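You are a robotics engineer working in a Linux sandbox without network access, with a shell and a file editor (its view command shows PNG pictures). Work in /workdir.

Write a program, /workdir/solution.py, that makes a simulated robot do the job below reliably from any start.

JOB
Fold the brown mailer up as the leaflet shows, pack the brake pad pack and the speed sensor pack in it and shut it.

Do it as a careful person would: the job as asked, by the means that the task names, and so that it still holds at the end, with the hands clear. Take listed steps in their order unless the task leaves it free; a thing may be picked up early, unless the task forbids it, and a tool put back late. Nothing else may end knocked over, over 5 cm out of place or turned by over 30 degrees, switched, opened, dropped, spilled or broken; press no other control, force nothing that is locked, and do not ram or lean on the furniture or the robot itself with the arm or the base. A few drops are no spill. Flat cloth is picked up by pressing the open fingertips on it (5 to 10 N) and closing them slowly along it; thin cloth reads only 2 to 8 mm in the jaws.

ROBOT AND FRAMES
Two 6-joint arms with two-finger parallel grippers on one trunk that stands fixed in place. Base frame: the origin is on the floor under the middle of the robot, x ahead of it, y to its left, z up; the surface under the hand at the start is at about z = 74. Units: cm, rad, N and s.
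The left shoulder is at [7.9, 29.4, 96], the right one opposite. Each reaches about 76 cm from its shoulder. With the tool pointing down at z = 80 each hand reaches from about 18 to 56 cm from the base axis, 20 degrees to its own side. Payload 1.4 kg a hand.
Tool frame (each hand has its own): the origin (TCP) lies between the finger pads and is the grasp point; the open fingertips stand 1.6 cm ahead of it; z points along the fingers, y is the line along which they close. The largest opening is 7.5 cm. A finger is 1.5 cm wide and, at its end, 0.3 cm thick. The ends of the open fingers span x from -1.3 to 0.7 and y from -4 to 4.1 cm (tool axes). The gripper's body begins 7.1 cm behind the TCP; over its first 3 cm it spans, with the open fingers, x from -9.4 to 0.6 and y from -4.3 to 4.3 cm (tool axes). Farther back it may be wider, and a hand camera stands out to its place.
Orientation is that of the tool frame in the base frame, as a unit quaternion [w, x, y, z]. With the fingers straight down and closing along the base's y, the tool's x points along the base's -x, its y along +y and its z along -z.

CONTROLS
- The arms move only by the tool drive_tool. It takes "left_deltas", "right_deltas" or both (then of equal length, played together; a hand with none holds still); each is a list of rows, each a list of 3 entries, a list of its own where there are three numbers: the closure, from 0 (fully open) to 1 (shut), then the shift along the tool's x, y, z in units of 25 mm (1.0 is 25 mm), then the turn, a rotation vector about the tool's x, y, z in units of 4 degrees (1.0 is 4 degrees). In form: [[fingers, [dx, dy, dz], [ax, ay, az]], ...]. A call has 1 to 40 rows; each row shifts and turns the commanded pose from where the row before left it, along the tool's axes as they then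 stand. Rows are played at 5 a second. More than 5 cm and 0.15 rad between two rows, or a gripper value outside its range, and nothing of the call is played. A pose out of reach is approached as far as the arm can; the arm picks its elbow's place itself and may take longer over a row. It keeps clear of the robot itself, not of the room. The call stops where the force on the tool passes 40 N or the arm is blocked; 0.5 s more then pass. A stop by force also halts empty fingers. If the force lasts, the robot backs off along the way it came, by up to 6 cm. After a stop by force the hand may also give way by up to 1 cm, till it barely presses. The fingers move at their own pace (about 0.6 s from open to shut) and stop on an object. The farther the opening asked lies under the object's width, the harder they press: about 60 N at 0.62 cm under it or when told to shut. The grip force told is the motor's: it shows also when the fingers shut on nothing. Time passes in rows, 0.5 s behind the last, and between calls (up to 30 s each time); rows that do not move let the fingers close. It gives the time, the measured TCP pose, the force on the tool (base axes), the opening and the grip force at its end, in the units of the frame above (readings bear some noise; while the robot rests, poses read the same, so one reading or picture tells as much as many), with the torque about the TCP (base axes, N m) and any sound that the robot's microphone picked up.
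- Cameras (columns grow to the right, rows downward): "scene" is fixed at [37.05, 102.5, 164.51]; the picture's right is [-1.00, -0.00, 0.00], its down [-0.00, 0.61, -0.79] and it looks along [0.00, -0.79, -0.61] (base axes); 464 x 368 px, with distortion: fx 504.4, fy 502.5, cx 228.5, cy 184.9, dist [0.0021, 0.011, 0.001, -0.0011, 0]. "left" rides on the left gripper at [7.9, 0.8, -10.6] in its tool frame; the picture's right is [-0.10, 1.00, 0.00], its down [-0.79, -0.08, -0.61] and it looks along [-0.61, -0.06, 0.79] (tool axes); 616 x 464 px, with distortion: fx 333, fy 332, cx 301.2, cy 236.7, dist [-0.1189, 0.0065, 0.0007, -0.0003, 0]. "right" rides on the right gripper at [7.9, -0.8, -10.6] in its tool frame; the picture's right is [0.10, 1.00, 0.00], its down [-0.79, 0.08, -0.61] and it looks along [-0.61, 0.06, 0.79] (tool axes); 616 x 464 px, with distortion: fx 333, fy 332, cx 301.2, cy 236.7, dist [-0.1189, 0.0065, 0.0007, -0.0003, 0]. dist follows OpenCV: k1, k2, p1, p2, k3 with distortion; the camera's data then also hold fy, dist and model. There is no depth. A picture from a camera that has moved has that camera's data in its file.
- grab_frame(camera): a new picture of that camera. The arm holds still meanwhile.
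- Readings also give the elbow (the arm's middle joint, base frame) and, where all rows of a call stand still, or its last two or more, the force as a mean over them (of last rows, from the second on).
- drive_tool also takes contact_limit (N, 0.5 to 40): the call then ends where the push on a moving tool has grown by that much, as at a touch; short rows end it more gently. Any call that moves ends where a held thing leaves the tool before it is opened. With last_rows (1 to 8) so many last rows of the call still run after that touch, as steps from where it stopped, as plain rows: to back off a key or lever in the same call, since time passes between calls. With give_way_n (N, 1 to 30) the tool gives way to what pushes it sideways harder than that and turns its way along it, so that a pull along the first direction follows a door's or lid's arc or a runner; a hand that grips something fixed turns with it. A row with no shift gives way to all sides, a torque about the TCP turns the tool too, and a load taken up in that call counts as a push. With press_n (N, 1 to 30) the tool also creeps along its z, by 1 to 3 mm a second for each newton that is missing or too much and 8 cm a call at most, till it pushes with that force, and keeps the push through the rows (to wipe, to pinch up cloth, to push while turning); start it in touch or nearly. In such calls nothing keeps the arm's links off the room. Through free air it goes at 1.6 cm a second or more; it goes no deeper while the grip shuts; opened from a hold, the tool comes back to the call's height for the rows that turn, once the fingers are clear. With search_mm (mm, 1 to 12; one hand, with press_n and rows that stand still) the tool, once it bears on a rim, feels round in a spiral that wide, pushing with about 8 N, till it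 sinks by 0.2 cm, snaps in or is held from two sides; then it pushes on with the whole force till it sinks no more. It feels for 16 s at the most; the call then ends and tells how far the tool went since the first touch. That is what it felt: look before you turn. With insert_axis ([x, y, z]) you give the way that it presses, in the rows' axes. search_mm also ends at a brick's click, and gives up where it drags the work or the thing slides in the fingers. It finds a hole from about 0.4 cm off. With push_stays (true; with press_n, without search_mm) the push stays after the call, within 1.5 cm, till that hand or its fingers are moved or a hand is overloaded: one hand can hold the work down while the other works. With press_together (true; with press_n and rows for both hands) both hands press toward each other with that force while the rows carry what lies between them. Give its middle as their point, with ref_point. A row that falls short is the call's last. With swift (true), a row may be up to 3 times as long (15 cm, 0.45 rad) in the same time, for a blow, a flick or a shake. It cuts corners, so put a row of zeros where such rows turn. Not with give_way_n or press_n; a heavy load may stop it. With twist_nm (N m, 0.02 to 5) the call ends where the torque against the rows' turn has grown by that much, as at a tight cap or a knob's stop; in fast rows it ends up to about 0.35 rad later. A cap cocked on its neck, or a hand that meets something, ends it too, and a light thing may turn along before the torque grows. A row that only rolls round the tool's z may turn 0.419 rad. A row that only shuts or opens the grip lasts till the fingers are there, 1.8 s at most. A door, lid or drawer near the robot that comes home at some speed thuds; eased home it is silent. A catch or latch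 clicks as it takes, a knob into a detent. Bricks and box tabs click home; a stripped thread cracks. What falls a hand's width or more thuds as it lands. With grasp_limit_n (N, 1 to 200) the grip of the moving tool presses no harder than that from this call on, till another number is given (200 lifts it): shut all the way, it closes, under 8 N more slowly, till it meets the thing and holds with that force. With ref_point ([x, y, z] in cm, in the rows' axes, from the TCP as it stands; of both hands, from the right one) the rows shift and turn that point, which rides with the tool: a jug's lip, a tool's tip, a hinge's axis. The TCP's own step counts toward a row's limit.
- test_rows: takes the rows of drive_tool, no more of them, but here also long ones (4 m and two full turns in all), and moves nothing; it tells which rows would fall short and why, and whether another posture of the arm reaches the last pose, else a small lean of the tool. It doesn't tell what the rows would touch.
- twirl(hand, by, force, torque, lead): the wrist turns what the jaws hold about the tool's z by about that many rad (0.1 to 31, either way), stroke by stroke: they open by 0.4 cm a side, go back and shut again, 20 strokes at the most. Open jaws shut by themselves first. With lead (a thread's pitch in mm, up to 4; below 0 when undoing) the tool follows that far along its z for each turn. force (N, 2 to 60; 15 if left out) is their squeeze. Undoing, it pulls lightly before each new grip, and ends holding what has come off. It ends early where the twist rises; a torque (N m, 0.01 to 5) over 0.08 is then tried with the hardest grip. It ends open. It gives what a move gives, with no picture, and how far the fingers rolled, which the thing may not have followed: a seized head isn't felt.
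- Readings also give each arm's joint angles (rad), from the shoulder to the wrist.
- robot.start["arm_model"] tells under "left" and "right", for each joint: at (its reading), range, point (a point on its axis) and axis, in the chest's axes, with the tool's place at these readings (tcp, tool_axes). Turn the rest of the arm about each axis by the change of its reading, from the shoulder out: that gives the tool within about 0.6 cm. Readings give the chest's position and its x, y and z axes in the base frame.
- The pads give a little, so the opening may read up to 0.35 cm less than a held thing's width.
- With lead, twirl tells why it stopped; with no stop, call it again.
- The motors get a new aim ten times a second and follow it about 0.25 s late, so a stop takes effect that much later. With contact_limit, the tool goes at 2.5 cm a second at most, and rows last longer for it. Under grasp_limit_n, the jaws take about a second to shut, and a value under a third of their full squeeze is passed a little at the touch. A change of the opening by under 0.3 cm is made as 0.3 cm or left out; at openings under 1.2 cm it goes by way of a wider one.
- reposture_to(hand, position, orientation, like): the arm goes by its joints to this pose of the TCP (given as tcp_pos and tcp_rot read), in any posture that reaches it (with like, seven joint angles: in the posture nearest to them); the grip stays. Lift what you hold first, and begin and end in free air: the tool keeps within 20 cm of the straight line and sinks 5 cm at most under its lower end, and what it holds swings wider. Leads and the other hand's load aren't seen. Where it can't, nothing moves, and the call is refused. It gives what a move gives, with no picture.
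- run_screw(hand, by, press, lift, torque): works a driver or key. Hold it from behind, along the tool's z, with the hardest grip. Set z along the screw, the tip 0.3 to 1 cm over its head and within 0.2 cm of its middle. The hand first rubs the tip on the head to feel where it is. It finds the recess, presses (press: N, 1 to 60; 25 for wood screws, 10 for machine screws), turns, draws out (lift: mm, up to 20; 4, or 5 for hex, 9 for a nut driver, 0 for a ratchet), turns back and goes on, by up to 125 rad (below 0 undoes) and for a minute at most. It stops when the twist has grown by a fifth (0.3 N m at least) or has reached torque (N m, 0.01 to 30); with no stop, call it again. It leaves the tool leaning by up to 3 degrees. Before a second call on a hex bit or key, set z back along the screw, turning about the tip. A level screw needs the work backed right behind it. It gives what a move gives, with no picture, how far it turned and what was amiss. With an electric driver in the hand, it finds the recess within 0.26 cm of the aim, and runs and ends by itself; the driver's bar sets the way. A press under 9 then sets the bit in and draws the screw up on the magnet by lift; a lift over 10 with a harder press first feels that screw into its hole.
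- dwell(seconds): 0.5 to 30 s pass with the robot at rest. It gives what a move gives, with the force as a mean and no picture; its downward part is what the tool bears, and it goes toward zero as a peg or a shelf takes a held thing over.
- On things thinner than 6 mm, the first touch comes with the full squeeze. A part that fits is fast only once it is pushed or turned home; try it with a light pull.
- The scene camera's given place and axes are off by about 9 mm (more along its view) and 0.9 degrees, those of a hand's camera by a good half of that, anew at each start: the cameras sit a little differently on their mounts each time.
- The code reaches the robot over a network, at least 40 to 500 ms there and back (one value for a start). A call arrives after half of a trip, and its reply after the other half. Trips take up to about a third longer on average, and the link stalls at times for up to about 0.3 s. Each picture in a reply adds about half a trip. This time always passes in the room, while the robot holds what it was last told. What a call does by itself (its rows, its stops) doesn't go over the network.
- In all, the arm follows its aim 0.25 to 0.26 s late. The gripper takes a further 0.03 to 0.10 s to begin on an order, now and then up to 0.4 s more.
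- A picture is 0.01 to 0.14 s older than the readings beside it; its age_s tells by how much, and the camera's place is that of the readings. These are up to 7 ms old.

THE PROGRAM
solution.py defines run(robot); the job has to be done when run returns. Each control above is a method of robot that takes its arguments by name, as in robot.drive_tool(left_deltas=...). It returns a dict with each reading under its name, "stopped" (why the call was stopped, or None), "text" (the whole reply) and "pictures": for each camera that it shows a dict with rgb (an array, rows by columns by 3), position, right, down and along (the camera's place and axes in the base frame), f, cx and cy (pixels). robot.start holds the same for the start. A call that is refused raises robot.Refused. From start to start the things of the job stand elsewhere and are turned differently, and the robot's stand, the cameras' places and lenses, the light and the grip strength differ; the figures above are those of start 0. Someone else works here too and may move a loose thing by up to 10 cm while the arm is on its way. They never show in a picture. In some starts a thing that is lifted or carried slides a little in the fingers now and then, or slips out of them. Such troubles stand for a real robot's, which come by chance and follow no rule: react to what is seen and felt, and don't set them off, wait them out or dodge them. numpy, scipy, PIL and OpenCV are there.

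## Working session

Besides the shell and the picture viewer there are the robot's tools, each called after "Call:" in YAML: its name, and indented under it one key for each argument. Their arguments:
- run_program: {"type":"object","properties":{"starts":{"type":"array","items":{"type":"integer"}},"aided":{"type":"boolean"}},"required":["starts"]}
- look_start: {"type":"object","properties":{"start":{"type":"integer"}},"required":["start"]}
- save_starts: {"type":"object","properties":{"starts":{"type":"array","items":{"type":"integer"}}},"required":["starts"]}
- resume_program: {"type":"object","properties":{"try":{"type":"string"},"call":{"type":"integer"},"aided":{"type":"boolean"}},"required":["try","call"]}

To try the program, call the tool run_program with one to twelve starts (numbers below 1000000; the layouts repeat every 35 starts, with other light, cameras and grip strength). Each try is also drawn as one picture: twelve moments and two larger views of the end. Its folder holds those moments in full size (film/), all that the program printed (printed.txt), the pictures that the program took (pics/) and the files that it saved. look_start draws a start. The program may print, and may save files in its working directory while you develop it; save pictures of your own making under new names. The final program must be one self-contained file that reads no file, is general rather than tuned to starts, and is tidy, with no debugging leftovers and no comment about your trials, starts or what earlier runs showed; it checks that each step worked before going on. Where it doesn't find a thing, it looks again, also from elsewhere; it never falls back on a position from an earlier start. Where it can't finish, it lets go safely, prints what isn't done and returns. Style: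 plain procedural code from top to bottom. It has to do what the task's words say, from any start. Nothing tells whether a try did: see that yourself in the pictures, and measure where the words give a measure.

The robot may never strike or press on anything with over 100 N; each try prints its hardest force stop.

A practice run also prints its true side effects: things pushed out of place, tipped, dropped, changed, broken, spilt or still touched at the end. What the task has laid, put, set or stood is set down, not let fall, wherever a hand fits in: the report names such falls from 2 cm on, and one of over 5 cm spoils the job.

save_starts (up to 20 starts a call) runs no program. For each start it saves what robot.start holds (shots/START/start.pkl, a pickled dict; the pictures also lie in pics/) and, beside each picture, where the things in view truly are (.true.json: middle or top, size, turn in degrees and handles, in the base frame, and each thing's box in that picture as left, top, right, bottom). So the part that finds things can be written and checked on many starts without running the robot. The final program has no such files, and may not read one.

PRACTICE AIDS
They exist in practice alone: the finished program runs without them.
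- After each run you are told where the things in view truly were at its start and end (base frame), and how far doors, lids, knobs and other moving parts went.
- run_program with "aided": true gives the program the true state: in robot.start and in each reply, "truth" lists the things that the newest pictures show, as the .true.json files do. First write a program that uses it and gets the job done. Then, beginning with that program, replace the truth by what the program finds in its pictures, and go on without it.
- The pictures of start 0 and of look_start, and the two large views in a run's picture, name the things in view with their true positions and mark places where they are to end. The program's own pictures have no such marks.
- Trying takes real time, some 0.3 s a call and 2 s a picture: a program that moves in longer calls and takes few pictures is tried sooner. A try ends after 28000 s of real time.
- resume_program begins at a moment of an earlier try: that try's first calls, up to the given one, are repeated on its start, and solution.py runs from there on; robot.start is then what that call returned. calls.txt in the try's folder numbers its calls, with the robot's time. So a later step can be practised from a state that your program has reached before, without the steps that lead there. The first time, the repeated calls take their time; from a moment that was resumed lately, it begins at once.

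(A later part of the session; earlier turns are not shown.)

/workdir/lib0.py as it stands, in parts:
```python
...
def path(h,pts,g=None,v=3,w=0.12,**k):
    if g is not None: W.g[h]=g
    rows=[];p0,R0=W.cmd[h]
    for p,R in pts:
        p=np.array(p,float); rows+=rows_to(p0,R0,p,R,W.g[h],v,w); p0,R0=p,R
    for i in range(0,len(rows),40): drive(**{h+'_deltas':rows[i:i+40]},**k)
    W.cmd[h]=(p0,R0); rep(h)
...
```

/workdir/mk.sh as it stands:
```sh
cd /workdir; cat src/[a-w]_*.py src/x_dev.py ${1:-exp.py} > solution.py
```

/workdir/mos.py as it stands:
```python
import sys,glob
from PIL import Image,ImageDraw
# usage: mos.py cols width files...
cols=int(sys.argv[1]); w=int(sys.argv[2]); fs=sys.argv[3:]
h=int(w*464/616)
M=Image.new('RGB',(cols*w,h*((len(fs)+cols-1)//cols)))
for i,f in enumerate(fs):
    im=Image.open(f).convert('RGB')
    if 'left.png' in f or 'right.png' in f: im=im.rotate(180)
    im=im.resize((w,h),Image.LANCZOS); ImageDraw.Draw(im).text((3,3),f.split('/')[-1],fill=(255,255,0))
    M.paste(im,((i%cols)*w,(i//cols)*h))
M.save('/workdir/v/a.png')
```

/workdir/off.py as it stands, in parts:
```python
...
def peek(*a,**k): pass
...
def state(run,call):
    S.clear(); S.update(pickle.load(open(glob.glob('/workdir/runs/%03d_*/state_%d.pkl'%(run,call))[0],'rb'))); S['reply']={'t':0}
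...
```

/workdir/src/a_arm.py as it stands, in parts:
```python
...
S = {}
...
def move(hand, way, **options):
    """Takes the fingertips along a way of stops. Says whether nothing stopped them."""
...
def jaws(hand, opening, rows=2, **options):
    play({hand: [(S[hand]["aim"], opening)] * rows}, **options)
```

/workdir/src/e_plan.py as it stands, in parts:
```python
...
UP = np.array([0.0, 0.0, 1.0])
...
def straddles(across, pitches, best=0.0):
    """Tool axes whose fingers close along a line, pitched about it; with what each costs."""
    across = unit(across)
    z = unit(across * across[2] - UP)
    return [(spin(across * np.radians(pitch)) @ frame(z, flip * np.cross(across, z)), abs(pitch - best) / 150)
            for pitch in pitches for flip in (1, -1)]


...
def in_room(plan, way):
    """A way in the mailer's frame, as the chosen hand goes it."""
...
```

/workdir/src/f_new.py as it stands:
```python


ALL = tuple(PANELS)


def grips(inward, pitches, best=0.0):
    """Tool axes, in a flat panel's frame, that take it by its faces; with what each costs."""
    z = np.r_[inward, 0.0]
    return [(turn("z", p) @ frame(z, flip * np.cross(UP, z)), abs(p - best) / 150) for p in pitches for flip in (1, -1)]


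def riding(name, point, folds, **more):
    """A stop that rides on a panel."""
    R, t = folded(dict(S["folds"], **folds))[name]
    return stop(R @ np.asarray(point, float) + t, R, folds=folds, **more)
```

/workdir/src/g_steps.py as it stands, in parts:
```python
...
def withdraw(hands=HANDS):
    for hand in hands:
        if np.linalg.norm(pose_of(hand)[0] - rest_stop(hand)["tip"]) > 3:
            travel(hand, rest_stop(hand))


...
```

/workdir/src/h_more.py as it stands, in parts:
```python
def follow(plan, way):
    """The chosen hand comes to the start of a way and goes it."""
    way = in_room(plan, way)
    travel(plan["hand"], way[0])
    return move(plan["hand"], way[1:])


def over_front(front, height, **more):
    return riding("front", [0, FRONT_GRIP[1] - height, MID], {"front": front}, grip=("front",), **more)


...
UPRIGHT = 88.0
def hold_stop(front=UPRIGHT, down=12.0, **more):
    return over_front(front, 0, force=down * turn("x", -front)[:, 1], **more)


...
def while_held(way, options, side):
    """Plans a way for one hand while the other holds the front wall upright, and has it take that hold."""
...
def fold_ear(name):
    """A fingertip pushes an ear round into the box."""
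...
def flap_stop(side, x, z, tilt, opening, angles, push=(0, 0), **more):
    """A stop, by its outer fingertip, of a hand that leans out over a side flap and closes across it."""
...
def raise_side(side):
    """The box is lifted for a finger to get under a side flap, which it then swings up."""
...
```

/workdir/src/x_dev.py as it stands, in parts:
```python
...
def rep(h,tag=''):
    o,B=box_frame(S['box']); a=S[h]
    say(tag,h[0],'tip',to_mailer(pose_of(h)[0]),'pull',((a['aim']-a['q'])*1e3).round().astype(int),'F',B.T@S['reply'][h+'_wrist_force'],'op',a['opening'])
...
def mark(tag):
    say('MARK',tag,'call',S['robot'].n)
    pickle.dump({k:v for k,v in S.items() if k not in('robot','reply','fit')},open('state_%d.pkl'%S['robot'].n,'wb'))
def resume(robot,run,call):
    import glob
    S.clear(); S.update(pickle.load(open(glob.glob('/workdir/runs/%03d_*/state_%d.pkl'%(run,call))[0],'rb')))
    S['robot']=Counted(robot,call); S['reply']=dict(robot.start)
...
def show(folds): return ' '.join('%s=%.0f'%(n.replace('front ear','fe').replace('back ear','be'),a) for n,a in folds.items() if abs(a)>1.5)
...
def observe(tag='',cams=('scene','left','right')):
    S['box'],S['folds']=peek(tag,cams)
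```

```bash
cd /workdir; cat src/h_more.py src/x_dev.py off.py
```

```text
def follow(plan, way):
    """The chosen hand comes to the start of a way and goes it."""
    way = in_room(plan, way)
    travel(plan["hand"], way[0])
    return move(plan["hand"], way[1:])


def over_front(front, height, **more):
    return riding("front", [0, FRONT_GRIP[1] - height, MID], {"front": front}, grip=("front",), **more)


def carry_way(goal):
    front, start = S["folds"]["front"], S["box"]
    way = [over_front(front, 6, opening=4), over_front(front, 0, opening=4, exact=0.15), over_front(front, 0, rows=4, pause=0.2)]
    way += [over_front(front, 0.3, box=start + (goal - start) * t) for t in np.linspace(0, 1, 7)]
    return way + [over_front(front, 0, box=goal, exact=0.15), over_front(front, 0, box=goal, opening=4, pause=0.2),
                  over_front(front, 6, box=goal, opening=4)]


def carry_box(goal):
    """Takes the front wall and slides the mailer to another place and heading, in as many grips as it needs."""
    options = shifted(grips([0, 1], range(-40, 41, 10)), [(x, 0, 0, abs(x) / 30) for x in (-4, 0, 4)])
    for _ in range(6):
        change = np.r_[goal[:2] - S["box"][:2], wrap(goal[2] - S["box"][2])]
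        if np.linalg.norm(change * [1, 1, 0.2]) < 1.5:
            return withdraw()
        for share in (1, 0.7, 0.5, 0.3):
            way = carry_way(S["box"] + share * change)
            if any(rate(hand, way, options, 1) for hand in HANDS):
                break
        plan = choose(way, options)
        withdraw([OTHER[plan["hand"]]])
        follow(plan, way)
        S["box"] = way[-1]["box"]
        observe()


UPRIGHT = 88.0


def hold_stop(front=UPRIGHT, down=12.0, **more):
    return over_front(front, 0, force=down * turn("x", -front)[:, 1], **more)


def release():
    """The hand that holds the front wall lets it spring back gently and goes away."""
    hold = S.pop("hold", None)
    if hold:
        rest = hold["rest"]
        move(hold["hand"], in_room(hold, [hold_stop(rest + 2, 0), over_front(rest + 2, 0, opening=4, pause=0.2), over_front(rest, 6, opening=4)]))
        S["folds"]["front"] = rest
    withdraw()


def while_held(way, options, side):
    """Plans a way for one hand while the other holds the front wall upright, and has it take that hold."""
    hold = S.get("hold")
    way = [dict(s, folds=dict(s.get("folds", {}), front=UPRIGHT)) for s in way]
    holding = [dict(hold_stop(), folds=s["folds"]) for s in way]
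    if hold:
        try:
            return choose(way, options, holding, [(hold["axes"], 0, hold["shift"])], hands=[OTHER[hold["hand"]]])
        except Hitch:
            release()
    rest = S["folds"]["front"]
    reach = [over_front(rest, 6, opening=4), over_front(rest, 0, opening=4, exact=0.15), over_front(rest, 0, rows=4, pause=0.2)]
    choices = shifted(grips([0, 1], range(-40, 41, 10), -25 * side), [(-side * x, 0, 0, (6 - x) / 20) for x in (6, 3)])
    plan = choose(way, options, holding + reach, choices)
    S["hold"] = dict(plan["other"], rest=rest)
    follow(plan["other"], reach + [hold_stop()])
    S["folds"]["front"] = UPRIGHT
    return plan


def fold_ear(name):
    """A fingertip pushes an ear round into the box."""
    side, end = (1 if "+" in name else -1), (1 if "back" in name else -1)
    spot, away, now = np.array([12.6 * side, 8.3 * end, -0.4]), np.array([side, 0, 0.5]), S["folds"][name]
    behind = riding(name, spot - 1.3 * UP, {"front": UPRIGHT})["tip"]
    way = [stop(behind + 5 * away), stop(behind + 2.5 * away), stop(behind, exact=0.25)]
    for angle in np.linspace(now + 10, 108, 5):
        s = riding(name, spot, {name: angle, "front": UPRIGHT})
        way.append(stop(s["tip"], force=3 * s["R"][:, 2], folds={name: angle}, touch=(name,), step=1.0))
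    way[-1]["pause"] = 3.0
    way.append(stop(riding(name, spot, {name: 60, "front": UPRIGHT})["tip"], folds={name: 60}, touch=(name,)))
    way.append(stop(way[-1]["tip"] + 5 * away, folds={name: 58}, touch=(name,)))
    follow(while_held(way, pokes([-side, 0], range(-75, 76, 25), (25, 35, 45, 55), 45), side), way)
    S["folds"][name] = 58


def flap_stop(side, x, z, tilt, opening, angles, push=(0, 0), **more):
    """A stop, by its outer fingertip, of a hand that leans out over a side flap and closes across it."""
    mark = "+" if side > 0 else "-"
    R, names = turn("y", tilt * side), [name + mark for name in ("outer", "top", "inner")]
    folds = dict(zip(names, angles))
    for ear in ("front ear" + mark, "back ear" + mark):
        folds[ear] = max(S["folds"][ear], angles[0])
    return stop([x * side, 0, z] - R[:, 0] * side * opening / 2, R, opening, [push[0] * side, 0, push[1]], folds=folds, grip=names, **more)


def on_arc(angle, radius, below):
    """The place beside a straight side flap, at a distance from its crease."""
    a = np.radians(angle)
    return 9.32 + radius * np.cos(a) + below * np.sin(a), MID + radius * np.sin(a) - below * np.cos(a)


def raise_side(side):
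    """The box is lifted for a finger to get under a side flap, which it then swings up."""
    mark = "+" if side > 0 else "-"
    under = [flap_stop(side, 26, 4, 52, 0, (0, 0, 0)), flap_stop(side, 23, 1.2, 52, 0, (0, 0, 0)),
             flap_stop(side, 18.8, 1.2, 52, 0, (0, 0, 0), exact=0.3)]
    swing = [flap_stop(side, *on_arc(a, r, b), 52, 0, (a, 0, 0), push=(-f * np.sin(np.radians(a)), f * np.cos(np.radians(a))))
             for a, r, b, f in ((35, 9.2, 1.1, 2), (52, 9, 0.4, 3), (70, 8.5, 0.4, 3), (76, 4.8, 0.4, 5), (90, 4.6, 0.3, 8))]
    swing[-1]["pause"] = 4.0
    swing += [flap_stop(side, *on_arc(70, 6, 0.5), 52, 0, (70, 0, 0)), flap_stop(side, *on_arc(52, 9, 0.5), 52, 0, (50, 0, 0)),
              flap_stop(side, *on_arc(42, 14, 0.5), 52, 0, (50, 0, 0))]
    plan = while_held(under + swing, straddles([1, 0, 0], range(-40, 41, 10)), side)
    hold = S["hold"]
    follow(plan, under[:2])
    lifted = np.r_[S["box"], 4.5]
    move(hold["hand"], in_room(hold, [hold_stop(hold["rest"], 0), hold_stop(hold["rest"] + 4, 0, box=lifted)]))
    move(plan["hand"], in_room(plan, under[2:]))
    peek('under')
    move(hold["hand"], in_room(hold, [hold_stop(hold["rest"], 0, exact=0.15), hold_stop()]))
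    peek('down')
    for s in in_room(plan, swing):
        move(plan["hand"], [s]); peek(cams=(plan['hand'],))
    S["folds"]["outer" + mark] = 50




import pickle, time
np.set_printoptions(precision=2, suppress=True, linewidth=200)
NAMES={'front wall':'front','back wall':'back','lid':'lid','tuck flap':'tuck'}
for w,m in (('right','+'),('left','-')):
    NAMES.update({w+' front ear':'front ear'+m,w+' back ear':'back ear'+m,w+' lid wing':'wing'+m,w+' outer wall':'outer'+m,w+' wall top':'top'+m,w+' inner wall':'inner'+m})
def say(*a): print('t%.0f'%S['reply']['t'],*a)
def dev_reply(reply):
    if reply['stopped'] or 'out of reach' in reply['text']:
        say('STOP',(reply['stopped'] or '')[:150],[l[-110:] for l in reply['text'].split('\n') if 'reach' in l])
    for l in reply['text'].split('\n'):
        if any(w in l for w in ('sound','heard','click','thud','microphone')): say('SOUND',l[:150])
def ang(R): return 'tilt%.0f az%.0f x%s'%(np.degrees(np.arccos(np.clip(-R[2,2],-1,1))),np.degrees(np.arctan2(R[1,2],R[0,2])),R[:,0].round(1))
def dev_plan(p):
    o=p.get('other')
    if 'reply' in S: say('plan',p['hand'],'%.2f'%p['score'],ang(p['axes']),'| other %s %s'%(o['shift'],ang(o['axes'])) if o else '')
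def dev_travel(hand,n,m):
    if m<0: say('travel',hand,n,'%.2f'%m)
def read_truth(r):
    return {t['name'].replace('brown mailer ','').replace('brown mailer','base'):t for t in r.get('truth',[])}
def truth(tag='', cam='scene', adopt=False):
    T=read_truth(S['robot'].grab_frame(camera=cam))
    f={NAMES[n]:t['now'] for n,t in T.items() if n in NAMES}
    b=T.get('base')
    say('  TRUTH',tag,(b['centre'],b['yaw'],b['tilt']) if b else None,' '.join('%s=%.1f'%(n,a) for n,a in sorted(f.items()) if abs(a)>.6))
    if adopt:
        S['folds'].update(f)
        if b: S['box']=np.r_[b['centre'][:2],b['yaw']]
        for n,t in T.items():
            if n.endswith('pack'): S['packs'][n]=dict(x=t['centre'][0],y=t['centre'][1],yaw=t['yaw'],size=t['size'])
    return T
def rep(h,tag=''):
    o,B=box_frame(S['box']); a=S[h]
    say(tag,h[0],'tip',to_mailer(pose_of(h)[0]),'pull',((a['aim']-a['q'])*1e3).round().astype(int),'F',B.T@S['reply'][h+'_wrist_force'],'op',a['opening'])
def load(n):
    S['box'],e=pickle.load(open('/workdir/cal%d.pkl'%n,'rb'))
    for h in HANDS: S[h]['errors']=e[h]
def dev_stop(h,goal):
    if S.get('verbose'):
        rep(h,'%s'%to_mailer(goal['tip']))
        if S['verbose']>2 and goal.get('touch'): truth(cam=h)
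class Counted:
    def __init__(s,robot,n=0): s.r=robot; s.n=n; s.start=robot.start; s.Refused=robot.Refused
    def __getattr__(s,name):
        def call(**k):
            s.n+=1
            return getattr(s.r,name)(**k)
        return call
def mark(tag):
    say('MARK',tag,'call',S['robot'].n)
    pickle.dump({k:v for k,v in S.items() if k not in('robot','reply','fit')},open('state_%d.pkl'%S['robot'].n,'wb'))
def resume(robot,run,call):
    import glob
    S.clear(); S.update(pickle.load(open(glob.glob('/workdir/runs/%03d_*/state_%d.pkl'%(run,call))[0],'rb')))
    S['robot']=Counted(robot,call); S['reply']=dict(robot.start)
def begin(robot):
    n=0 if read_truth(robot.start)['base']['centre'][0]>40 else 10
    set_up(Counted(robot)); load(n); b=S['box']; truth(adopt=True); S['box']=b
CENTRES={'base':(0,0),'lid':(0,16.94),'tuck':(0,24.97),'back':(0,8.55),'front':(0,-8.5)}
for s_,m in ((1,'+'),(-1,'-')): CENTRES.update({n+m:(s_*x,y) for n,(x,y) in {'wing':(10.31,17.04),'front ear':(11.47,-8.42),'back ear':(11.47,8.45),'outer':(12.22,0),'top':(15.46,0),'inner':(18.57,0)}.items()})
def true_state(T,folds,box):
    folds=dict(folds); known={NAMES[n]:t['now'] for n,t in T.items() if n in NAMES}; folds.update(known)
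    pts={NAMES.get(n,n):np.array(t['centre']) for n,t in T.items() if n in NAMES or n=='base'}
    free=[n for n in folds if n not in known]; x0=np.array([folds[n] for n in free])
    def res(x):
        o,B=box_frame(x[:3]); pl=folded(dict(folds,**dict(zip(free,x[3:]))))
        return np.concatenate([o+B@(pl[n][0]@np.r_[CENTRES[n],MID]+pl[n][1])-p for n,p in pts.items()]+[(x[3:]-x0)*.002])
    r=least_squares(res,np.r_[box,x0]); folds.update(zip(free,r.x[3:]))
    if abs(folds['base'])<.8: folds['base']=0.
    return r.x[:3],folds,np.abs(r.fun).max()
def show(folds): return ' '.join('%s=%.0f'%(n.replace('front ear','fe').replace('back ear','be'),a) for n,a in folds.items() if abs(a)>1.5)
def peek(tag='',cams=('scene',)):
    T={}
    for c in cams: T.update(read_truth(S['robot'].grab_frame(camera=c)))
    box,folds,e=true_state(T,S['folds'],S['box'])
    say('  TRUE',tag,box,'e%.2f'%e,show({n+'?'*(n!='base' and n not in [NAMES.get(k) for k in T]):a for n,a in folds.items()}))
    return box,folds
def observe(tag='',cams=('scene','left','right')):
    S['box'],S['folds']=peek(tag,cams)
import glob
exec(compile(''.join(open(f).read() for f in sorted(glob.glob('/workdir/src/[a-w]_*.py'))+['/workdir/src/x_dev.py']),'all','exec'))
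def play(aims,**o):
    for h,s in aims.items():
        a=S[h]; a['aim'],a['asked']=s[-1]; a['opening']=a['asked']; a['q']=S[h].get('last',a['aim']); a['lag']=np.zeros(6)
    S['reply']['t']+=.2*max(len(s) for s in aims.values())+.7
    return True
_af=against_friction
def against_friction(hand,route):
    S[hand]['last']=route[-1][0]; return _af(hand,route)
def settle(*a,**k): pass
def wait(s): pass
def peek(*a,**k): pass
def observe(*a,**k): pass
def mark(*a): pass
def state(run,call):
    S.clear(); S.update(pickle.load(open(glob.glob('/workdir/runs/%03d_*/state_%d.pkl'%(run,call))[0],'rb'))); S['reply']={'t':0}
_choose=choose
def choose(way,options,*a,**k):
    try: return _choose(way,options,*a,**k)
    except Hitch:
        if S.get('why',1):
            for h in HANDS: print(' why',h,'each',[len(rate(h,[s],options,999)) for s in way],'cum',[len(rate(h,way[:i+1],options,999)) for i in range(len(way))],'other',len(rate(OTHER[h],a[0],a[1],999)) if a and a[0] else '')
        raise
```

```bash
cd /workdir; rm src/f_new.py; cat > exp.py <<'E'
def run(robot):
    resume(robot,32,83)
    for n in ('back ear+','front ear+','back ear-','front ear-'):
        fold_ear(n); observe(n); mark(n)
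    for s in (-1,1):
        raise_side(s); observe('side'); mark('side')
E
sh mk.sh
```

```text
(no output)
```

Call:
resume_program:
  try: "032_start0"
  call: 83
  aided: true

```text
start 0: the program ran to its end; ended at 339 s after 126 calls; force stops 0; side effects: mailer front is still touched; picture: runs/034_start0/film.png
truly, at the start (base frame, cm): brown mailer middle [40.3, 8.5, 74.1], turned 168.0 degrees; brake pad pack middle [36.1, 30.3, 74.8], turned 172.0 degrees; brown mailer inside top [40.3, 8.1, 74.3], turned 168.0 degrees; speed sensor pack middle [41.0, -34.0, 74.8], turned -33.0 degrees; brown mailer lid middle [36.9, -8.1, 74.1], turned to -0.0 degrees (shut 90.0, open 0.0); brown mailer right lid wing middle [26.8, -6.1, 74.1], turned to 0.0 degrees (shut 90.0, open 0.0); brown mailer tuck flap middle [35.3, -16.0, 74.1], turned to -0.0 degrees (shut 90.0, open 0.0); brown mailer back wall middle [38.6, 0.1, 74.1], turned to -0.0 degrees (shut 90.0, open 0.0); brown mailer right front ear middle [30.8, 19.0, 74.1], turned to -0.0 degrees (shut 90.0, open 0.0); brown mailer right back ear middle [27.4, 2.5, 74.1], turned to 0.0 degrees (shut 90.0, open 0.0); brown mailer front wall middle [42.1, 16.8, 74.1], turned to 0.0 degrees (shut 90.0, open 0.0); brown mailer left lid wing middle [47.0, -10.3, 74.1], turned to 0.0 degrees (shut 90.0, open 0.0); brown mailer right outer wall middle [28.3, 10.9, 74.1], turned to -0.0 degrees (shut 90.0, open 0.0); brown mailer right wall top middle [25.2, 11.6, 74.1], turned to -0.0 degrees (shut 90.0, open 0.0); brown mailer right inner wall middle [22.1, 12.2, 74.1], turned to 0.0 degrees (shut 90.0, open 0.0); brown mailer left back ear middle [49.9, -2.1, 74.1], turned to 0.0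 degrees (shut 90.0, open 0.0)
truly, at the end (base frame, cm): brown mailer middle [35.5, -2.4, 74.1], turned -96.0 degrees; brake pad pack middle [36.1, 30.3, 74.8], turned 172.0 degrees; brown mailer inside top [35.9, -2.5, 74.3], turned -96.0 degrees; speed sensor pack middle [41.0, -34.0, 74.8], turned -33.0 degrees; brown mailer left front ear middle [33.0, 7.7, 77.0], turned to 68.7 degrees (shut 90.0, open 0.0); brown mailer front wall middle [29.7, -1.9, 77.0], turned to 88.3 degrees (shut 90.0, open 0.0); brown mailer left outer wall middle [36.6, 9.7, 74.2], turned to 0.7 degrees (shut 90.0, open 0.0); brown mailer right inner wall middle [33.7, -20.4, 76.1], turned to -0.8 degrees (shut 90.0, open 0.0); brown mailer left wall top middle [37.0, 12.9, 74.4], turned to 25.4 degrees (shut 90.0, open 0.0); brown mailer right wall top middle [33.9, -17.8, 74.4], turned to 34.1 degrees (shut 90.0, open 0.0); brown mailer left back ear middle [42.5, 8.0, 77.2], turned to 30.7 degrees (shut 90.0, open 0.0); brown mailer left inner wall middle [37.2, 15.8, 75.7], turned to -1.0 degrees (shut 90.0, open 0.0); brown mailer right outer wall middle [34.3, -14.6, 74.2], turned to -0.0 degrees (shut 90.0, open 0.0); brown mailer right front ear middle [30.9, -12.3, 77.0], turned to 60.5 degrees (shut 90.0, open 0.0); brown mailer right back ear middle [41.4, -14.6, 76.5], turned to -1.0 degrees (shut 90.0, open 0.0); brown mailer back wall middle [42.6, -3.1, 76.7], turned to 59.0 degrees (shut 90.0, open 0.0)
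truly, parts that move: brown mailer lid turns from 90 (shut) to 0 (open) degrees: -0 at the start, -0.1 to 0.1 on the way, -0.1 at the end; brown mailer right lid wing turns from 90 (shut) to 0 (open) degrees: 0 at the start, 0 to 0.4 on the way, 0.3 at the end; brown mailer tuck flap turns from 90 (shut) to 0 (open) degrees: -0 at the start, -0 to -0 on the way, -0 at the end; brown mailer back wall turns from 90 (shut) to 0 (open) degrees: -0 at the start, -0 to 70.5 on the way, 59 at the end; brown mailer right front ear turns from 90 (shut) to 0 (open) degrees: -0 at the start, -0 to 109.8 on the way, 60.5 at the end; brown mailer right back ear turns from 90 (shut) to 0 (open) degrees: 0 at the start, -8.1 to 0.8 on the way, -1 at the end; brown mailer front wall turns from 90 (shut) to 0 (open) degrees: 0 at the start, 0 to 90.3 on the way, 88.3 at the end; brown mailer left lid wing turns from 90 (shut) to 0 (open) degrees: 0 at the start, 0 to 4 on the way, 1.4 at the end
6 MARK front ear- call 133
t246 plan left 0.58 tilt0 az0 x[ 0. -1.  0.] | other [6. 0. 0.] tilt90 az110 x[0.9 0.3 0. ]
t259   TRUE under [ 34.12  -3.17 267.23] e1.99 base=19 front=59 back=61 fe+=61 fe-=69 be-=31 outer-=5 top-=5 inner-=4
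t263   TRUE down [ 35.77  -2.07 265.46] e0.12 front=89 back=61 fe+=61 fe-=69 be-=31 outer-=9 top-=11 inner-=11
t264   TRUE  [ 35.82  -2.07 265.11] e0.13 front=88 back=61 fe+=61 fe-=69 be-=31 outer-=14 top-=22 inner-=13
t266   TRUE  [ 35.8   -2.05 265.29] e0.08 front=88 back?=61 fe+=61 fe-=69 be-=31 top-=26
t267   TRUE  [ 35.8   -2.04 265.29] e0.08 front=89 back?=61 fe+=61 fe-=69 be-=31 top-=26
t268   TRUE  [ 35.8   -2.03 265.29] e0.07 front=89 back?=61 fe+=61 fe-=69 be-=31 top-=26
t274   TRUE  [ 35.82  -2.01 265.4 ] e0.12 front=89 back=61 fe+=61 fe-=69 be-=31 top-=26
t275   TRUE  [ 35.81  -2.   265.39] e0.11 front=89 back?=61 fe+=61 fe-=69 be-=31 top-=26
t277   TRUE  [ 35.81  -1.99 265.37] e0.10 front=89 back?=61 fe+=61 fe-=69 be-=31 top-=26
t278   TRUE  [ 35.82  -2.   265.36] e0.11 front=89 back=61 fe+=61 fe-=69 be-=31 top-=26
t278   TRUE side [ 35.83  -2.   265.39] e0.11 front=89 back=61 fe+=61 fe-=69 be-=31 top-=26
t278 MARK side call 163
t291 plan right 0.98 tilt10 az90 x[ 0.  -1.  -0.2] | other [-6.  0.  0.] tilt90 az70 x[-0.9  0.3  0. ]
t316   TRUE under [ 33.95  -0.43 265.55] e1.59 base=20 front=56 back=60 fe+=60 outer+=2 top+=6 inner+=6 fe-=69 be-=31 top-=25
t323   TRUE down [ 35.42  -2.44 264.44] e0.11 front=88 back=59 fe+=60 be+=-4 outer+=10 top+=15 inner+=13 fe-=69 be-=31 top-=25
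t324   TRUE  [ 35.49  -2.44 264.72] e0.08 front=88 back=59 fe+=60 be+=-4 outer+=10 top+=36 inner+=13 fe-=69 be-=31 top-=25
t326   TRUE  [ 35.48  -2.43 264.67] e0.07 front=88 back?=60 fe+=60 be+=-4 outer+=9 top+=73 inner+=11 fe-=69 be-=31 top-=25
t327   TRUE  [ 35.45  -2.45 264.51] e0.09 front=88 back?=59 fe+=60 top+=34 fe-=69 be-=31 top-=25
t328   TRUE  [ 35.44  -2.45 264.52] e0.09 front=88 back?=59 fe+=60 top+=34 fe-=69 be-=31 top-=25
t334   TRUE  [ 35.46  -2.45 264.47] e0.09 front=88 back?=59 fe+=60 top+=34 fe-=69 be-=31 top-=25
t335   TRUE  [ 35.45  -2.45 264.42] e0.10 front=88 back?=59 fe+=60 top+=34 fe-=69 be-=31 top-=25
t337   TRUE  [ 35.45  -2.45 264.42] e0.10 front=88 back?=59 fe+=60 top+=34 fe-=69 be-=31 top-=25
t338   TRUE  [ 35.45  -2.45 264.42] e0.10 front=88 back=59 fe+=60 top+=34 fe-=69 be-=31 top-=25
t338   TRUE side [ 35.45  -2.45 264.42] e0.10 front=88 back=59 fe+=60 top+=34 fe-=69 be-=31 top-=25
t338 MARK side call 209
```

```bash
cd /workdir; cat runs/034_start0/printed.txt | head -40; ls runs/034_start0/pics | wc -l
```

```text
t154 plan right 0.62 tilt45 az180 x[-0.4 -0.9  0.4] | other [-6.  0.  0.] tilt90 az70 x[-0.9  0.3  0. ]
t179   TRUE back ear+ [ 36.37   0.06 271.08] e0.10 front=87 back?=49
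t179 MARK back ear+ call 99
t179 plan right 0.98 tilt45 az180 x[-0.6 -0.5  0.6] | other [-6.  0.  0.] tilt90 az70 x[-0.9  0.3  0. ]
t193   TRUE front ear+ [ 36.36   0.04 270.81] e0.09 front=87 back=50 fe+=61
t193 MARK front ear+ call 107
t206 plan left 0.15 tilt55 az0 x[-0.3 -0.9 -0.4] | other [6. 0. 0.] tilt90 az110 x[0.9 0.3 0. ]
t230   TRUE back ear- [ 36.34  -0.71 267.52] e0.14 front=89 back?=67 fe+=61 be-=31
t230 MARK back ear- call 125
t230 plan left 1.00 tilt45 az0 x[0.7 0.  0.7] | other [6. 0. 0.] tilt90 az110 x[0.9 0.3 0. ]
t246   TRUE front ear- [ 36.31  -0.64 267.84] e0.10 front=89 back=67 fe+=61 fe-=69 be-=31
t246 MARK front ear- call 133
t246 plan left 0.58 tilt0 az0 x[ 0. -1.  0.] | other [6. 0. 0.] tilt90 az110 x[0.9 0.3 0. ]
t259   TRUE under [ 34.12  -3.17 267.23] e1.99 base=19 front=59 back=61 fe+=61 fe-=69 be-=31 outer-=5 top-=5 inner-=4
t263   TRUE down [ 35.77  -2.07 265.46] e0.12 front=89 back=61 fe+=61 fe-=69 be-=31 outer-=9 top-=11 inner-=11
t264   TRUE  [ 35.82  -2.07 265.11] e0.13 front=88 back=61 fe+=61 fe-=69 be-=31 outer-=14 top-=22 inner-=13
t266   TRUE  [ 35.8   -2.05 265.29] e0.08 front=88 back?=61 fe+=61 fe-=69 be-=31 top-=26
t267   TRUE  [ 35.8   -2.04 265.29] e0.08 front=89 back?=61 fe+=61 fe-=69 be-=31 top-=26
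t268   TRUE  [ 35.8   -2.03 265.29] e0.07 front=89 back?=61 fe+=61 fe-=69 be-=31 top-=26
t274   TRUE  [ 35.82  -2.01 265.4 ] e0.12 front=89 back=61 fe+=61 fe-=69 be-=31 top-=26
t275   TRUE  [ 35.81  -2.   265.39] e0.11 front=89 back?=61 fe+=61 fe-=69 be-=31 top-=26
t277   TRUE  [ 35.81  -1.99 265.37] e0.10 front=89 back?=61 fe+=61 fe-=69 be-=31 top-=26
t278   TRUE  [ 35.82  -2.   265.36] e0.11 front=89 back=61 fe+=61 fe-=69 be-=31 top-=26
t278   TRUE side [ 35.83  -2.   265.39] e0.11 front=89 back=61 fe+=61 fe-=69 be-=31 top-=26
t278 MARK side call 163
t291 plan right 0.98 tilt10 az90 x[ 0.  -1.  -0.2] | other [-6.  0.  0.] tilt90 az70 x[-0.9  0.3  0. ]
t316   TRUE under [ 33.95  -0.43 265.55] e1.59 base=20 front=56 back=60 fe+=60 outer+=2 top+=6 inner+=6 fe-=69 be-=31 top-=25
t323   TRUE down [ 35.42  -2.44 264.44] e0.11 front=88 back=59 fe+=60 be+=-4 outer+=10 top+=15 inner+=13 fe-=69 be-=31 top-=25
t324   TRUE  [ 35.49  -2.44 264.72] e0.08 front=88 back=59 fe+=60 be+=-4 outer+=10 top+=36 inner+=13 fe-=69 be-=31 top-=25
t326   TRUE  [ 35.48  -2.43 264.67] e0.07 front=88 back?=60 fe+=60 be+=-4 outer+=9 top+=73 inner+=11 fe-=69 be-=31 top-=25
t327   TRUE  [ 35.45  -2.45 264.51] e0.09 front=88 back?=59 fe+=60 top+=34 fe-=69 be-=31 top-=25
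t328   TRUE  [ 35.44  -2.45 264.52] e0.09 front=88 back?=59 fe+=60 top+=34 fe-=69 be-=31 top-=25
t334   TRUE  [ 35.46  -2.45 264.47] e0.09 front=88 back?=59 fe+=60 top+=34 fe-=69 be-=31 top-=25
t335   TRUE  [ 35.45  -2.45 264.42] e0.10 front=88 back?=59 fe+=60 top+=34 fe-=69 be-=31 top-=25
t337   TRUE  [ 35.45  -2.45 264.42] e0.10 front=88 back?=59 fe+=60 top+=34 fe-=69 be-=31 top-=25
t338   TRUE  [ 35.45  -2.45 264.42] e0.10 front=88 back=59 fe+=60 top+=34 fe-=69 be-=31 top-=25
t338   TRUE side [ 35.45  -2.45 264.42] e0.10 front=88 back=59 fe+=60 top+=34 fe-=69 be-=31 top-=25
t338 MARK side call 209
78
```

View /workdir/runs/034_start0/film.png

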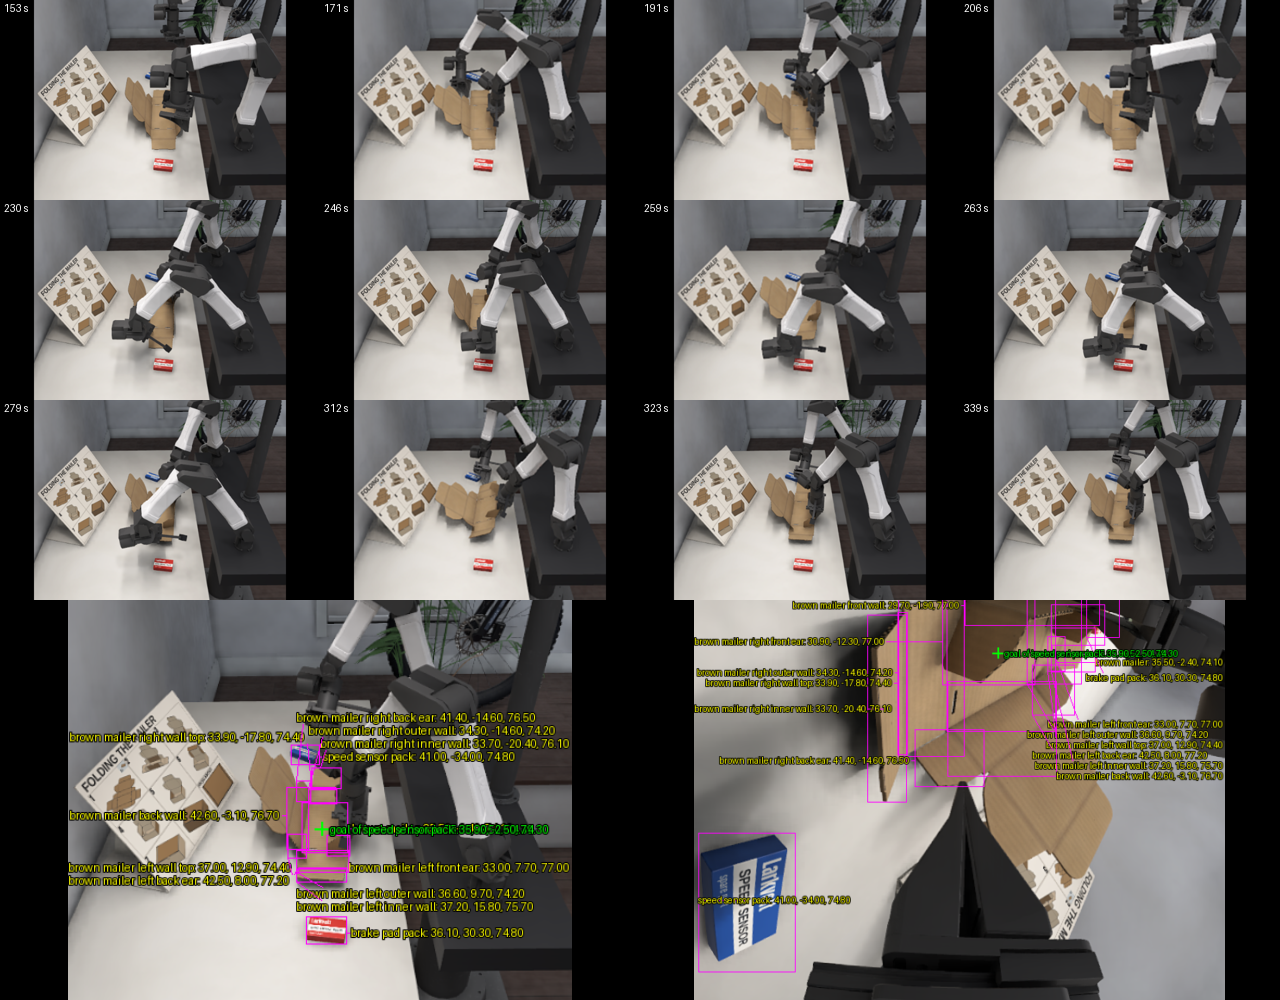

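```bash
cd /workdir; ls runs/034_start0/film runs/034_start0/pics | head -70; sed -n 84,135p runs/034_start0/calls.txt | cut -c1-170
```

```text
runs/034_start0/film:
00_153s.png
01_171s.png
02_191s.png
03_206s.png
04_230s.png
05_246s.png
06_259s.png
07_263s.png
08_279s.png
09_312s.png
10_323s.png
11_339s.png

runs/034_start0/pics:
104_right.json
104_right.png
120_scene.json
120_scene.png
121_left.json
121_left.png
122_right.json
122_right.png
129_scene.json
129_scene.png
130_left.json
130_left.png
131_right.json
131_right.png
149_scene.json
149_scene.png
150_left.json
150_left.png
151_right.json
151_right.png
158_scene.json
158_scene.png
159_left.json
159_left.png
160_right.json
160_right.png
169_scene.json
169_scene.png
172_scene.json
172_scene.png
174_left.json
174_left.png
176_left.json
176_left.png
178_left.json
178_left.png
180_left.json
180_left.png
182_left.json
182_left.png
184_left.json
184_left.png
186_left.json
186_left.png
189_left.json
189_left.png
190_scene.json
190_scene.png
191_left.json
191_left.png
192_right.json
192_right.png
214_scene.json
214_scene.png
221_scene.json
84 157.8 s drive_tool
85 159.6 s drive_tool
86 160.5 s drive_tool
87 162.1 s drive_tool
88 163.8 s drive_tool
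89 167.0 s drive_tool
90 168.4 s drive_tool
91 169.3 s drive_tool
92 170.1 s drive_tool
93 170.9 s drive_tool
94 171.8 s drive_tool
95 177.4 s drive_tool
96 179.4 s drive_tool
97 179.6 s grab_frame
98 179.8 s grab_frame
99 179.9 s grab_frame
100 182.9 s drive_tool
101 184.3 s drive_tool
102 185.2 s drive_tool
103 190.8 s drive_tool
104 192.9 s drive_tool
105 193.0 s grab_frame
106 193.2 s grab_frame
107 193.4 s grab_frame
108 196.1 s drive_tool
109 197.6 s drive_tool
110 200.9 s drive_tool
111 206.1 s drive_tool
112 210.4 s drive_tool
113 211.8 s drive_tool
114 212.7 s drive_tool
115 214.3 s drive_tool
116 216.2 s drive_tool
117 219.4 s drive_tool
118 220.9 s drive_tool
119 221.8 s drive_tool
120 222.7 s drive_tool
121 228.5 s drive_tool
122 230.3 s drive_tool
123 230.5 s grab_frame
124 230.7 s grab_frame
125 230.8 s grab_frame
126 236.0 s drive_tool
127 237.5 s drive_tool
128 238.3 s drive_tool
129 244.0 s drive_tool
130 246.0 s drive_tool
131 246.1 s grab_frame
132 246.3 s grab_frame
133 246.5 s grab_frame
134 251.5 s drive_tool
135 252.8 s drive_tool
```

```bash
cd /workdir; P=runs/034_start0/pics; ls $P | head -8; python3 mos.py 3 1500 $P/104_right.png $P/103_left.png $P/151_right.png $P/150_left.png $P/174_left.png $P/176_left.png
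```

```text
104_right.json
104_right.png
120_scene.json
120_scene.png
121_left.json
121_left.png
122_right.json
122_right.pngTraceback (most recent call last):
  File "/workdir/mos.py", line 8, in <module>
    im=Image.open(f).convert('RGB')
       ~~~~~~~~~~^^^
    fp = builtins.open(filename, "rb")
FileNotFoundError: [Errno 2] No such file or directory: 'runs/034_start0/pics/103_left.png'
```

View /workdir/v/a.png

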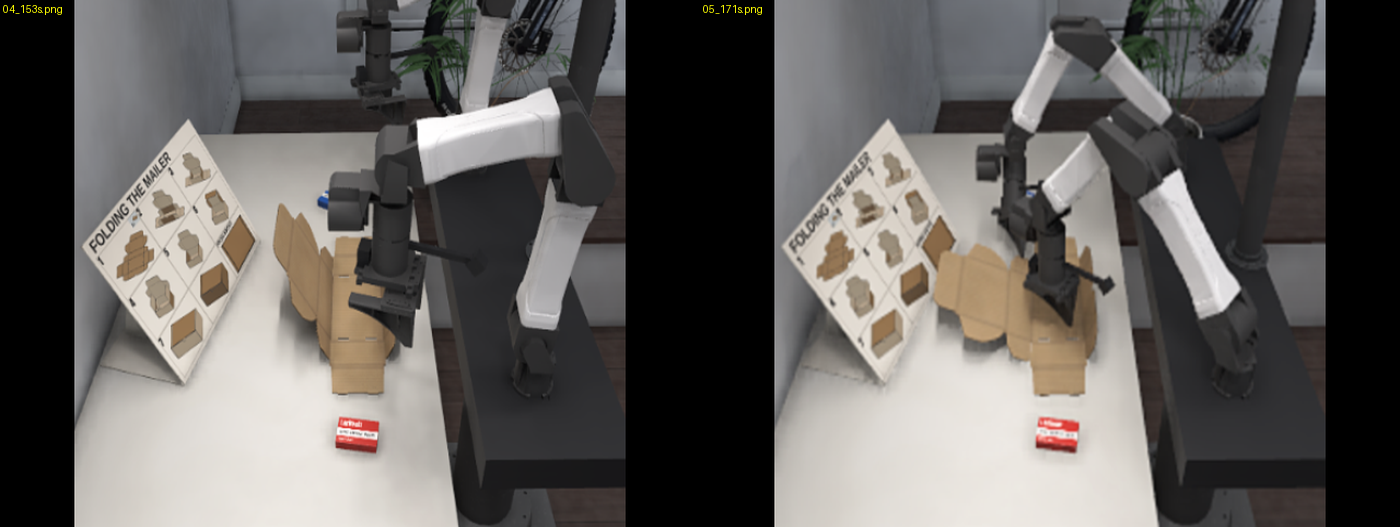

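```bash
cd /workdir; P=runs/034_start0/pics; python3 mos.py 3 1500 $P/104_right.png $P/122_right.png $P/121_left.png $P/150_left.png $P/174_left.png $P/176_left.png
```

```text
(no output)
```

View /workdir/v/a.png

```text
read_image /workdir/v/a.png failed: ret.returncode=1, ret.stderr=b'convert: the picture is 4500x2258 pixels; each side may be at most 4096\n'
```

```bash
cd /workdir; cat mos.py; P=runs/034_start0/pics; python3 mos.py 3 500 $P/104_right.png $P/122_right.png $P/121_left.png $P/150_left.png $P/174_left.png $P/176_left.png
```

```text
import sys,glob
from PIL import Image,ImageDraw
# usage: mos.py cols width files...
cols=int(sys.argv[1]); w=int(sys.argv[2]); fs=sys.argv[3:]
h=int(w*464/616)
M=Image.new('RGB',(cols*w,h*((len(fs)+cols-1)//cols)))
for i,f in enumerate(fs):
    im=Image.open(f).convert('RGB')
    if 'left.png' in f or 'right.png' in f: im=im.rotate(180)
    im=im.resize((w,h),Image.LANCZOS); ImageDraw.Draw(im).text((3,3),f.split('/')[-1],fill=(255,255,0))
    M.paste(im,((i%cols)*w,(i//cols)*h))
M.save('/workdir/v/a.png')
```

View /workdir/v/a.png

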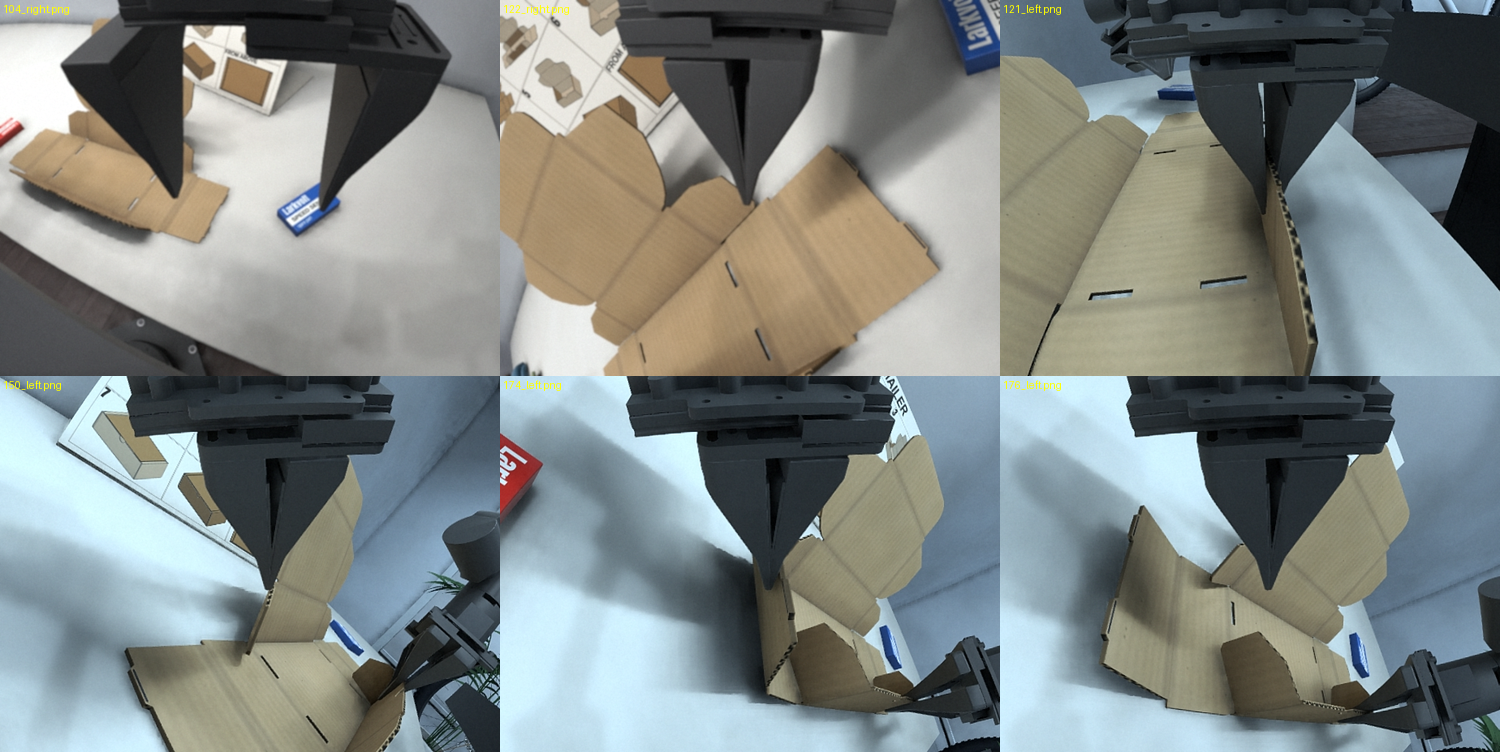

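```bash
cd /workdir; python3 - <<'E'
import re
s=open('src/h_more.py').read()
a=s.index('def hold_stop'); b=s.index('def release')
s=s[:a]+'''def hold_stop(front=UPRIGHT, down=12.0, **more):
    return over_front(front, 0, force=-down * UP, **more)


'''+s[b:]
s=s.replace("follow(plan[\"other\"], reach + [hold_stop()])","follow(plan[\"other\"], reach + [hold_stop(rest), hold_stop()])")
s=s.replace("reach + [hold_stop()])\n    S[\"folds\"][\"front\"] = UPRIGHT","reach + [hold_stop(rest), hold_stop()])\n    S[\"folds\"][\"front\"] = UPRIGHT")
a=s.index('def raise_side')
s=s[:a]+'''def raise_side(side):
    """The box is lifted for a finger to get under a side flap, which it then swings up."""
    under = [flap_stop(side, 26, 4, 52, 0, (0, 0, 0)), flap_stop(side, 23, 1.2, 52, 0, (0, 0, 0)),
             flap_stop(side, 18.8, 1.2, 52, 0, (0, 0, 0), exact=0.3)]
    swing = [flap_stop(side, x, z, 52, 0, (a, 0, 0), push=(-f * np.sin(np.radians(a)), f * np.cos(np.radians(a))), step=1)
             for x, z, a, f in ((17, 3.2, 35, 2), (14.5, 4, 52, 3), (12, 4.4, 66, 4), (10.2, 4.6, 83, 5))]
    roll = [flap_stop(side, x, z, tilt, w, angles, step=0.8) for x, z, tilt, w, angles in (
        (9.8, 4.6, 52, 2.5, (90, 15, 5)), (9.7, 4.6, 48, 5, (90, 35, 15)), (9.55, 3.7, 36, 5.5, (90, 50, 25)),
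        (9.55, 2.8, 20, 4.5, (90, 70, 45)), (9.55, 2.0, 8, 3, (90, 80, 70)), (9.5, 1.6, 0, 1.4, (90, 90, 90)))]
    plan = while_held(under + swing + roll, straddles([1, 0, 0], range(-40, 41, 10)), side)
    hold = S["hold"]
    move(hold["hand"], in_room(hold, [hold_stop(hold["rest"])]))
    S["folds"]["front"] = hold["rest"]
    follow(plan, under[:2])
    lifted = np.r_[S["box"], 4.5]
    move(hold["hand"], in_room(hold, [hold_stop(hold["rest"], 0), hold_stop(hold["rest"] + 4, 0, box=lifted)]))
    move(plan["hand"], in_room(plan, under[2:]))
    move(hold["hand"], in_room(hold, [hold_stop(hold["rest"], 0, exact=0.15), hold_stop(hold["rest"])]))
    S['box']=peek('down')[0]
    for s in in_room(plan, swing):
        move(plan["hand"], [s]); peek(cams=(hold['hand'],))
    move(hold["hand"], in_room(hold, [hold_stop()]))
    observe('up')
    S['plan']=plan
    mark('up')
    for s in in_room(plan, roll):
        move(plan["hand"], [s]); peek(cams=(hold['hand'],)); rep(plan['hand'])
    jaws(plan["hand"], 0, 4)
    observe('rolled'); mark('rolled')
'''
open('src/h_more.py','w').write(s)
E
cat > exp.py <<'E'
def run(robot):
    resume(robot,33,115)
    S.pop('hold',None)
    withdraw(); observe()
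    for n in ('front ear+','front ear-'):
        fold_ear(n); observe(n); mark(n)
    raise_side(-1)
E
sh mk.sh; python3 - <<'E'
import sys; sys.path.insert(0,'/workdir')
from off import *
state(33,115); print(show(S['folds']),S['box'])
S['robot']=None
import off
off.peek=lambda *a,**k:(S['box'],S['folds']); off.rep=lambda *a:None
withdraw()
for n in ('front ear+','front ear-'): fold_ear(n)
raise_side(-1)
E
```

```text
front=65 back=60 be+=56 be-=64 [ 35.8    0.04 270.15]
t0 plan right 0.98 tilt45 az180 x[-0.6 -0.5  0.6] | other [-6.  0.  0.] tilt90 az70 x[-0.9  0.3  0. ]
 why left each [167, 163, 73, 166, 172, 159, 144, 117, 158, 202] cum [167, 153, 62, 61, 57, 51, 48, 46, 46, 46] other 0
 why right each [2, 3, 9, 20, 28, 33, 34, 11, 33, 9] cum [2, 1, 1, 1, 0, 0, 0, 0, 0, 0] other 1
t31 plan left 1.00 tilt45 az0 x[0.7 0.  0.7] | other [6. 0. 0.] tilt90 az110 x[0.9 0.3 0. ]
t52 plan left 0.58 tilt0 az0 x[ 0. -1.  0.] | other [6. 0. 0.] tilt90 az110 x[0.9 0.3 0. ]
```

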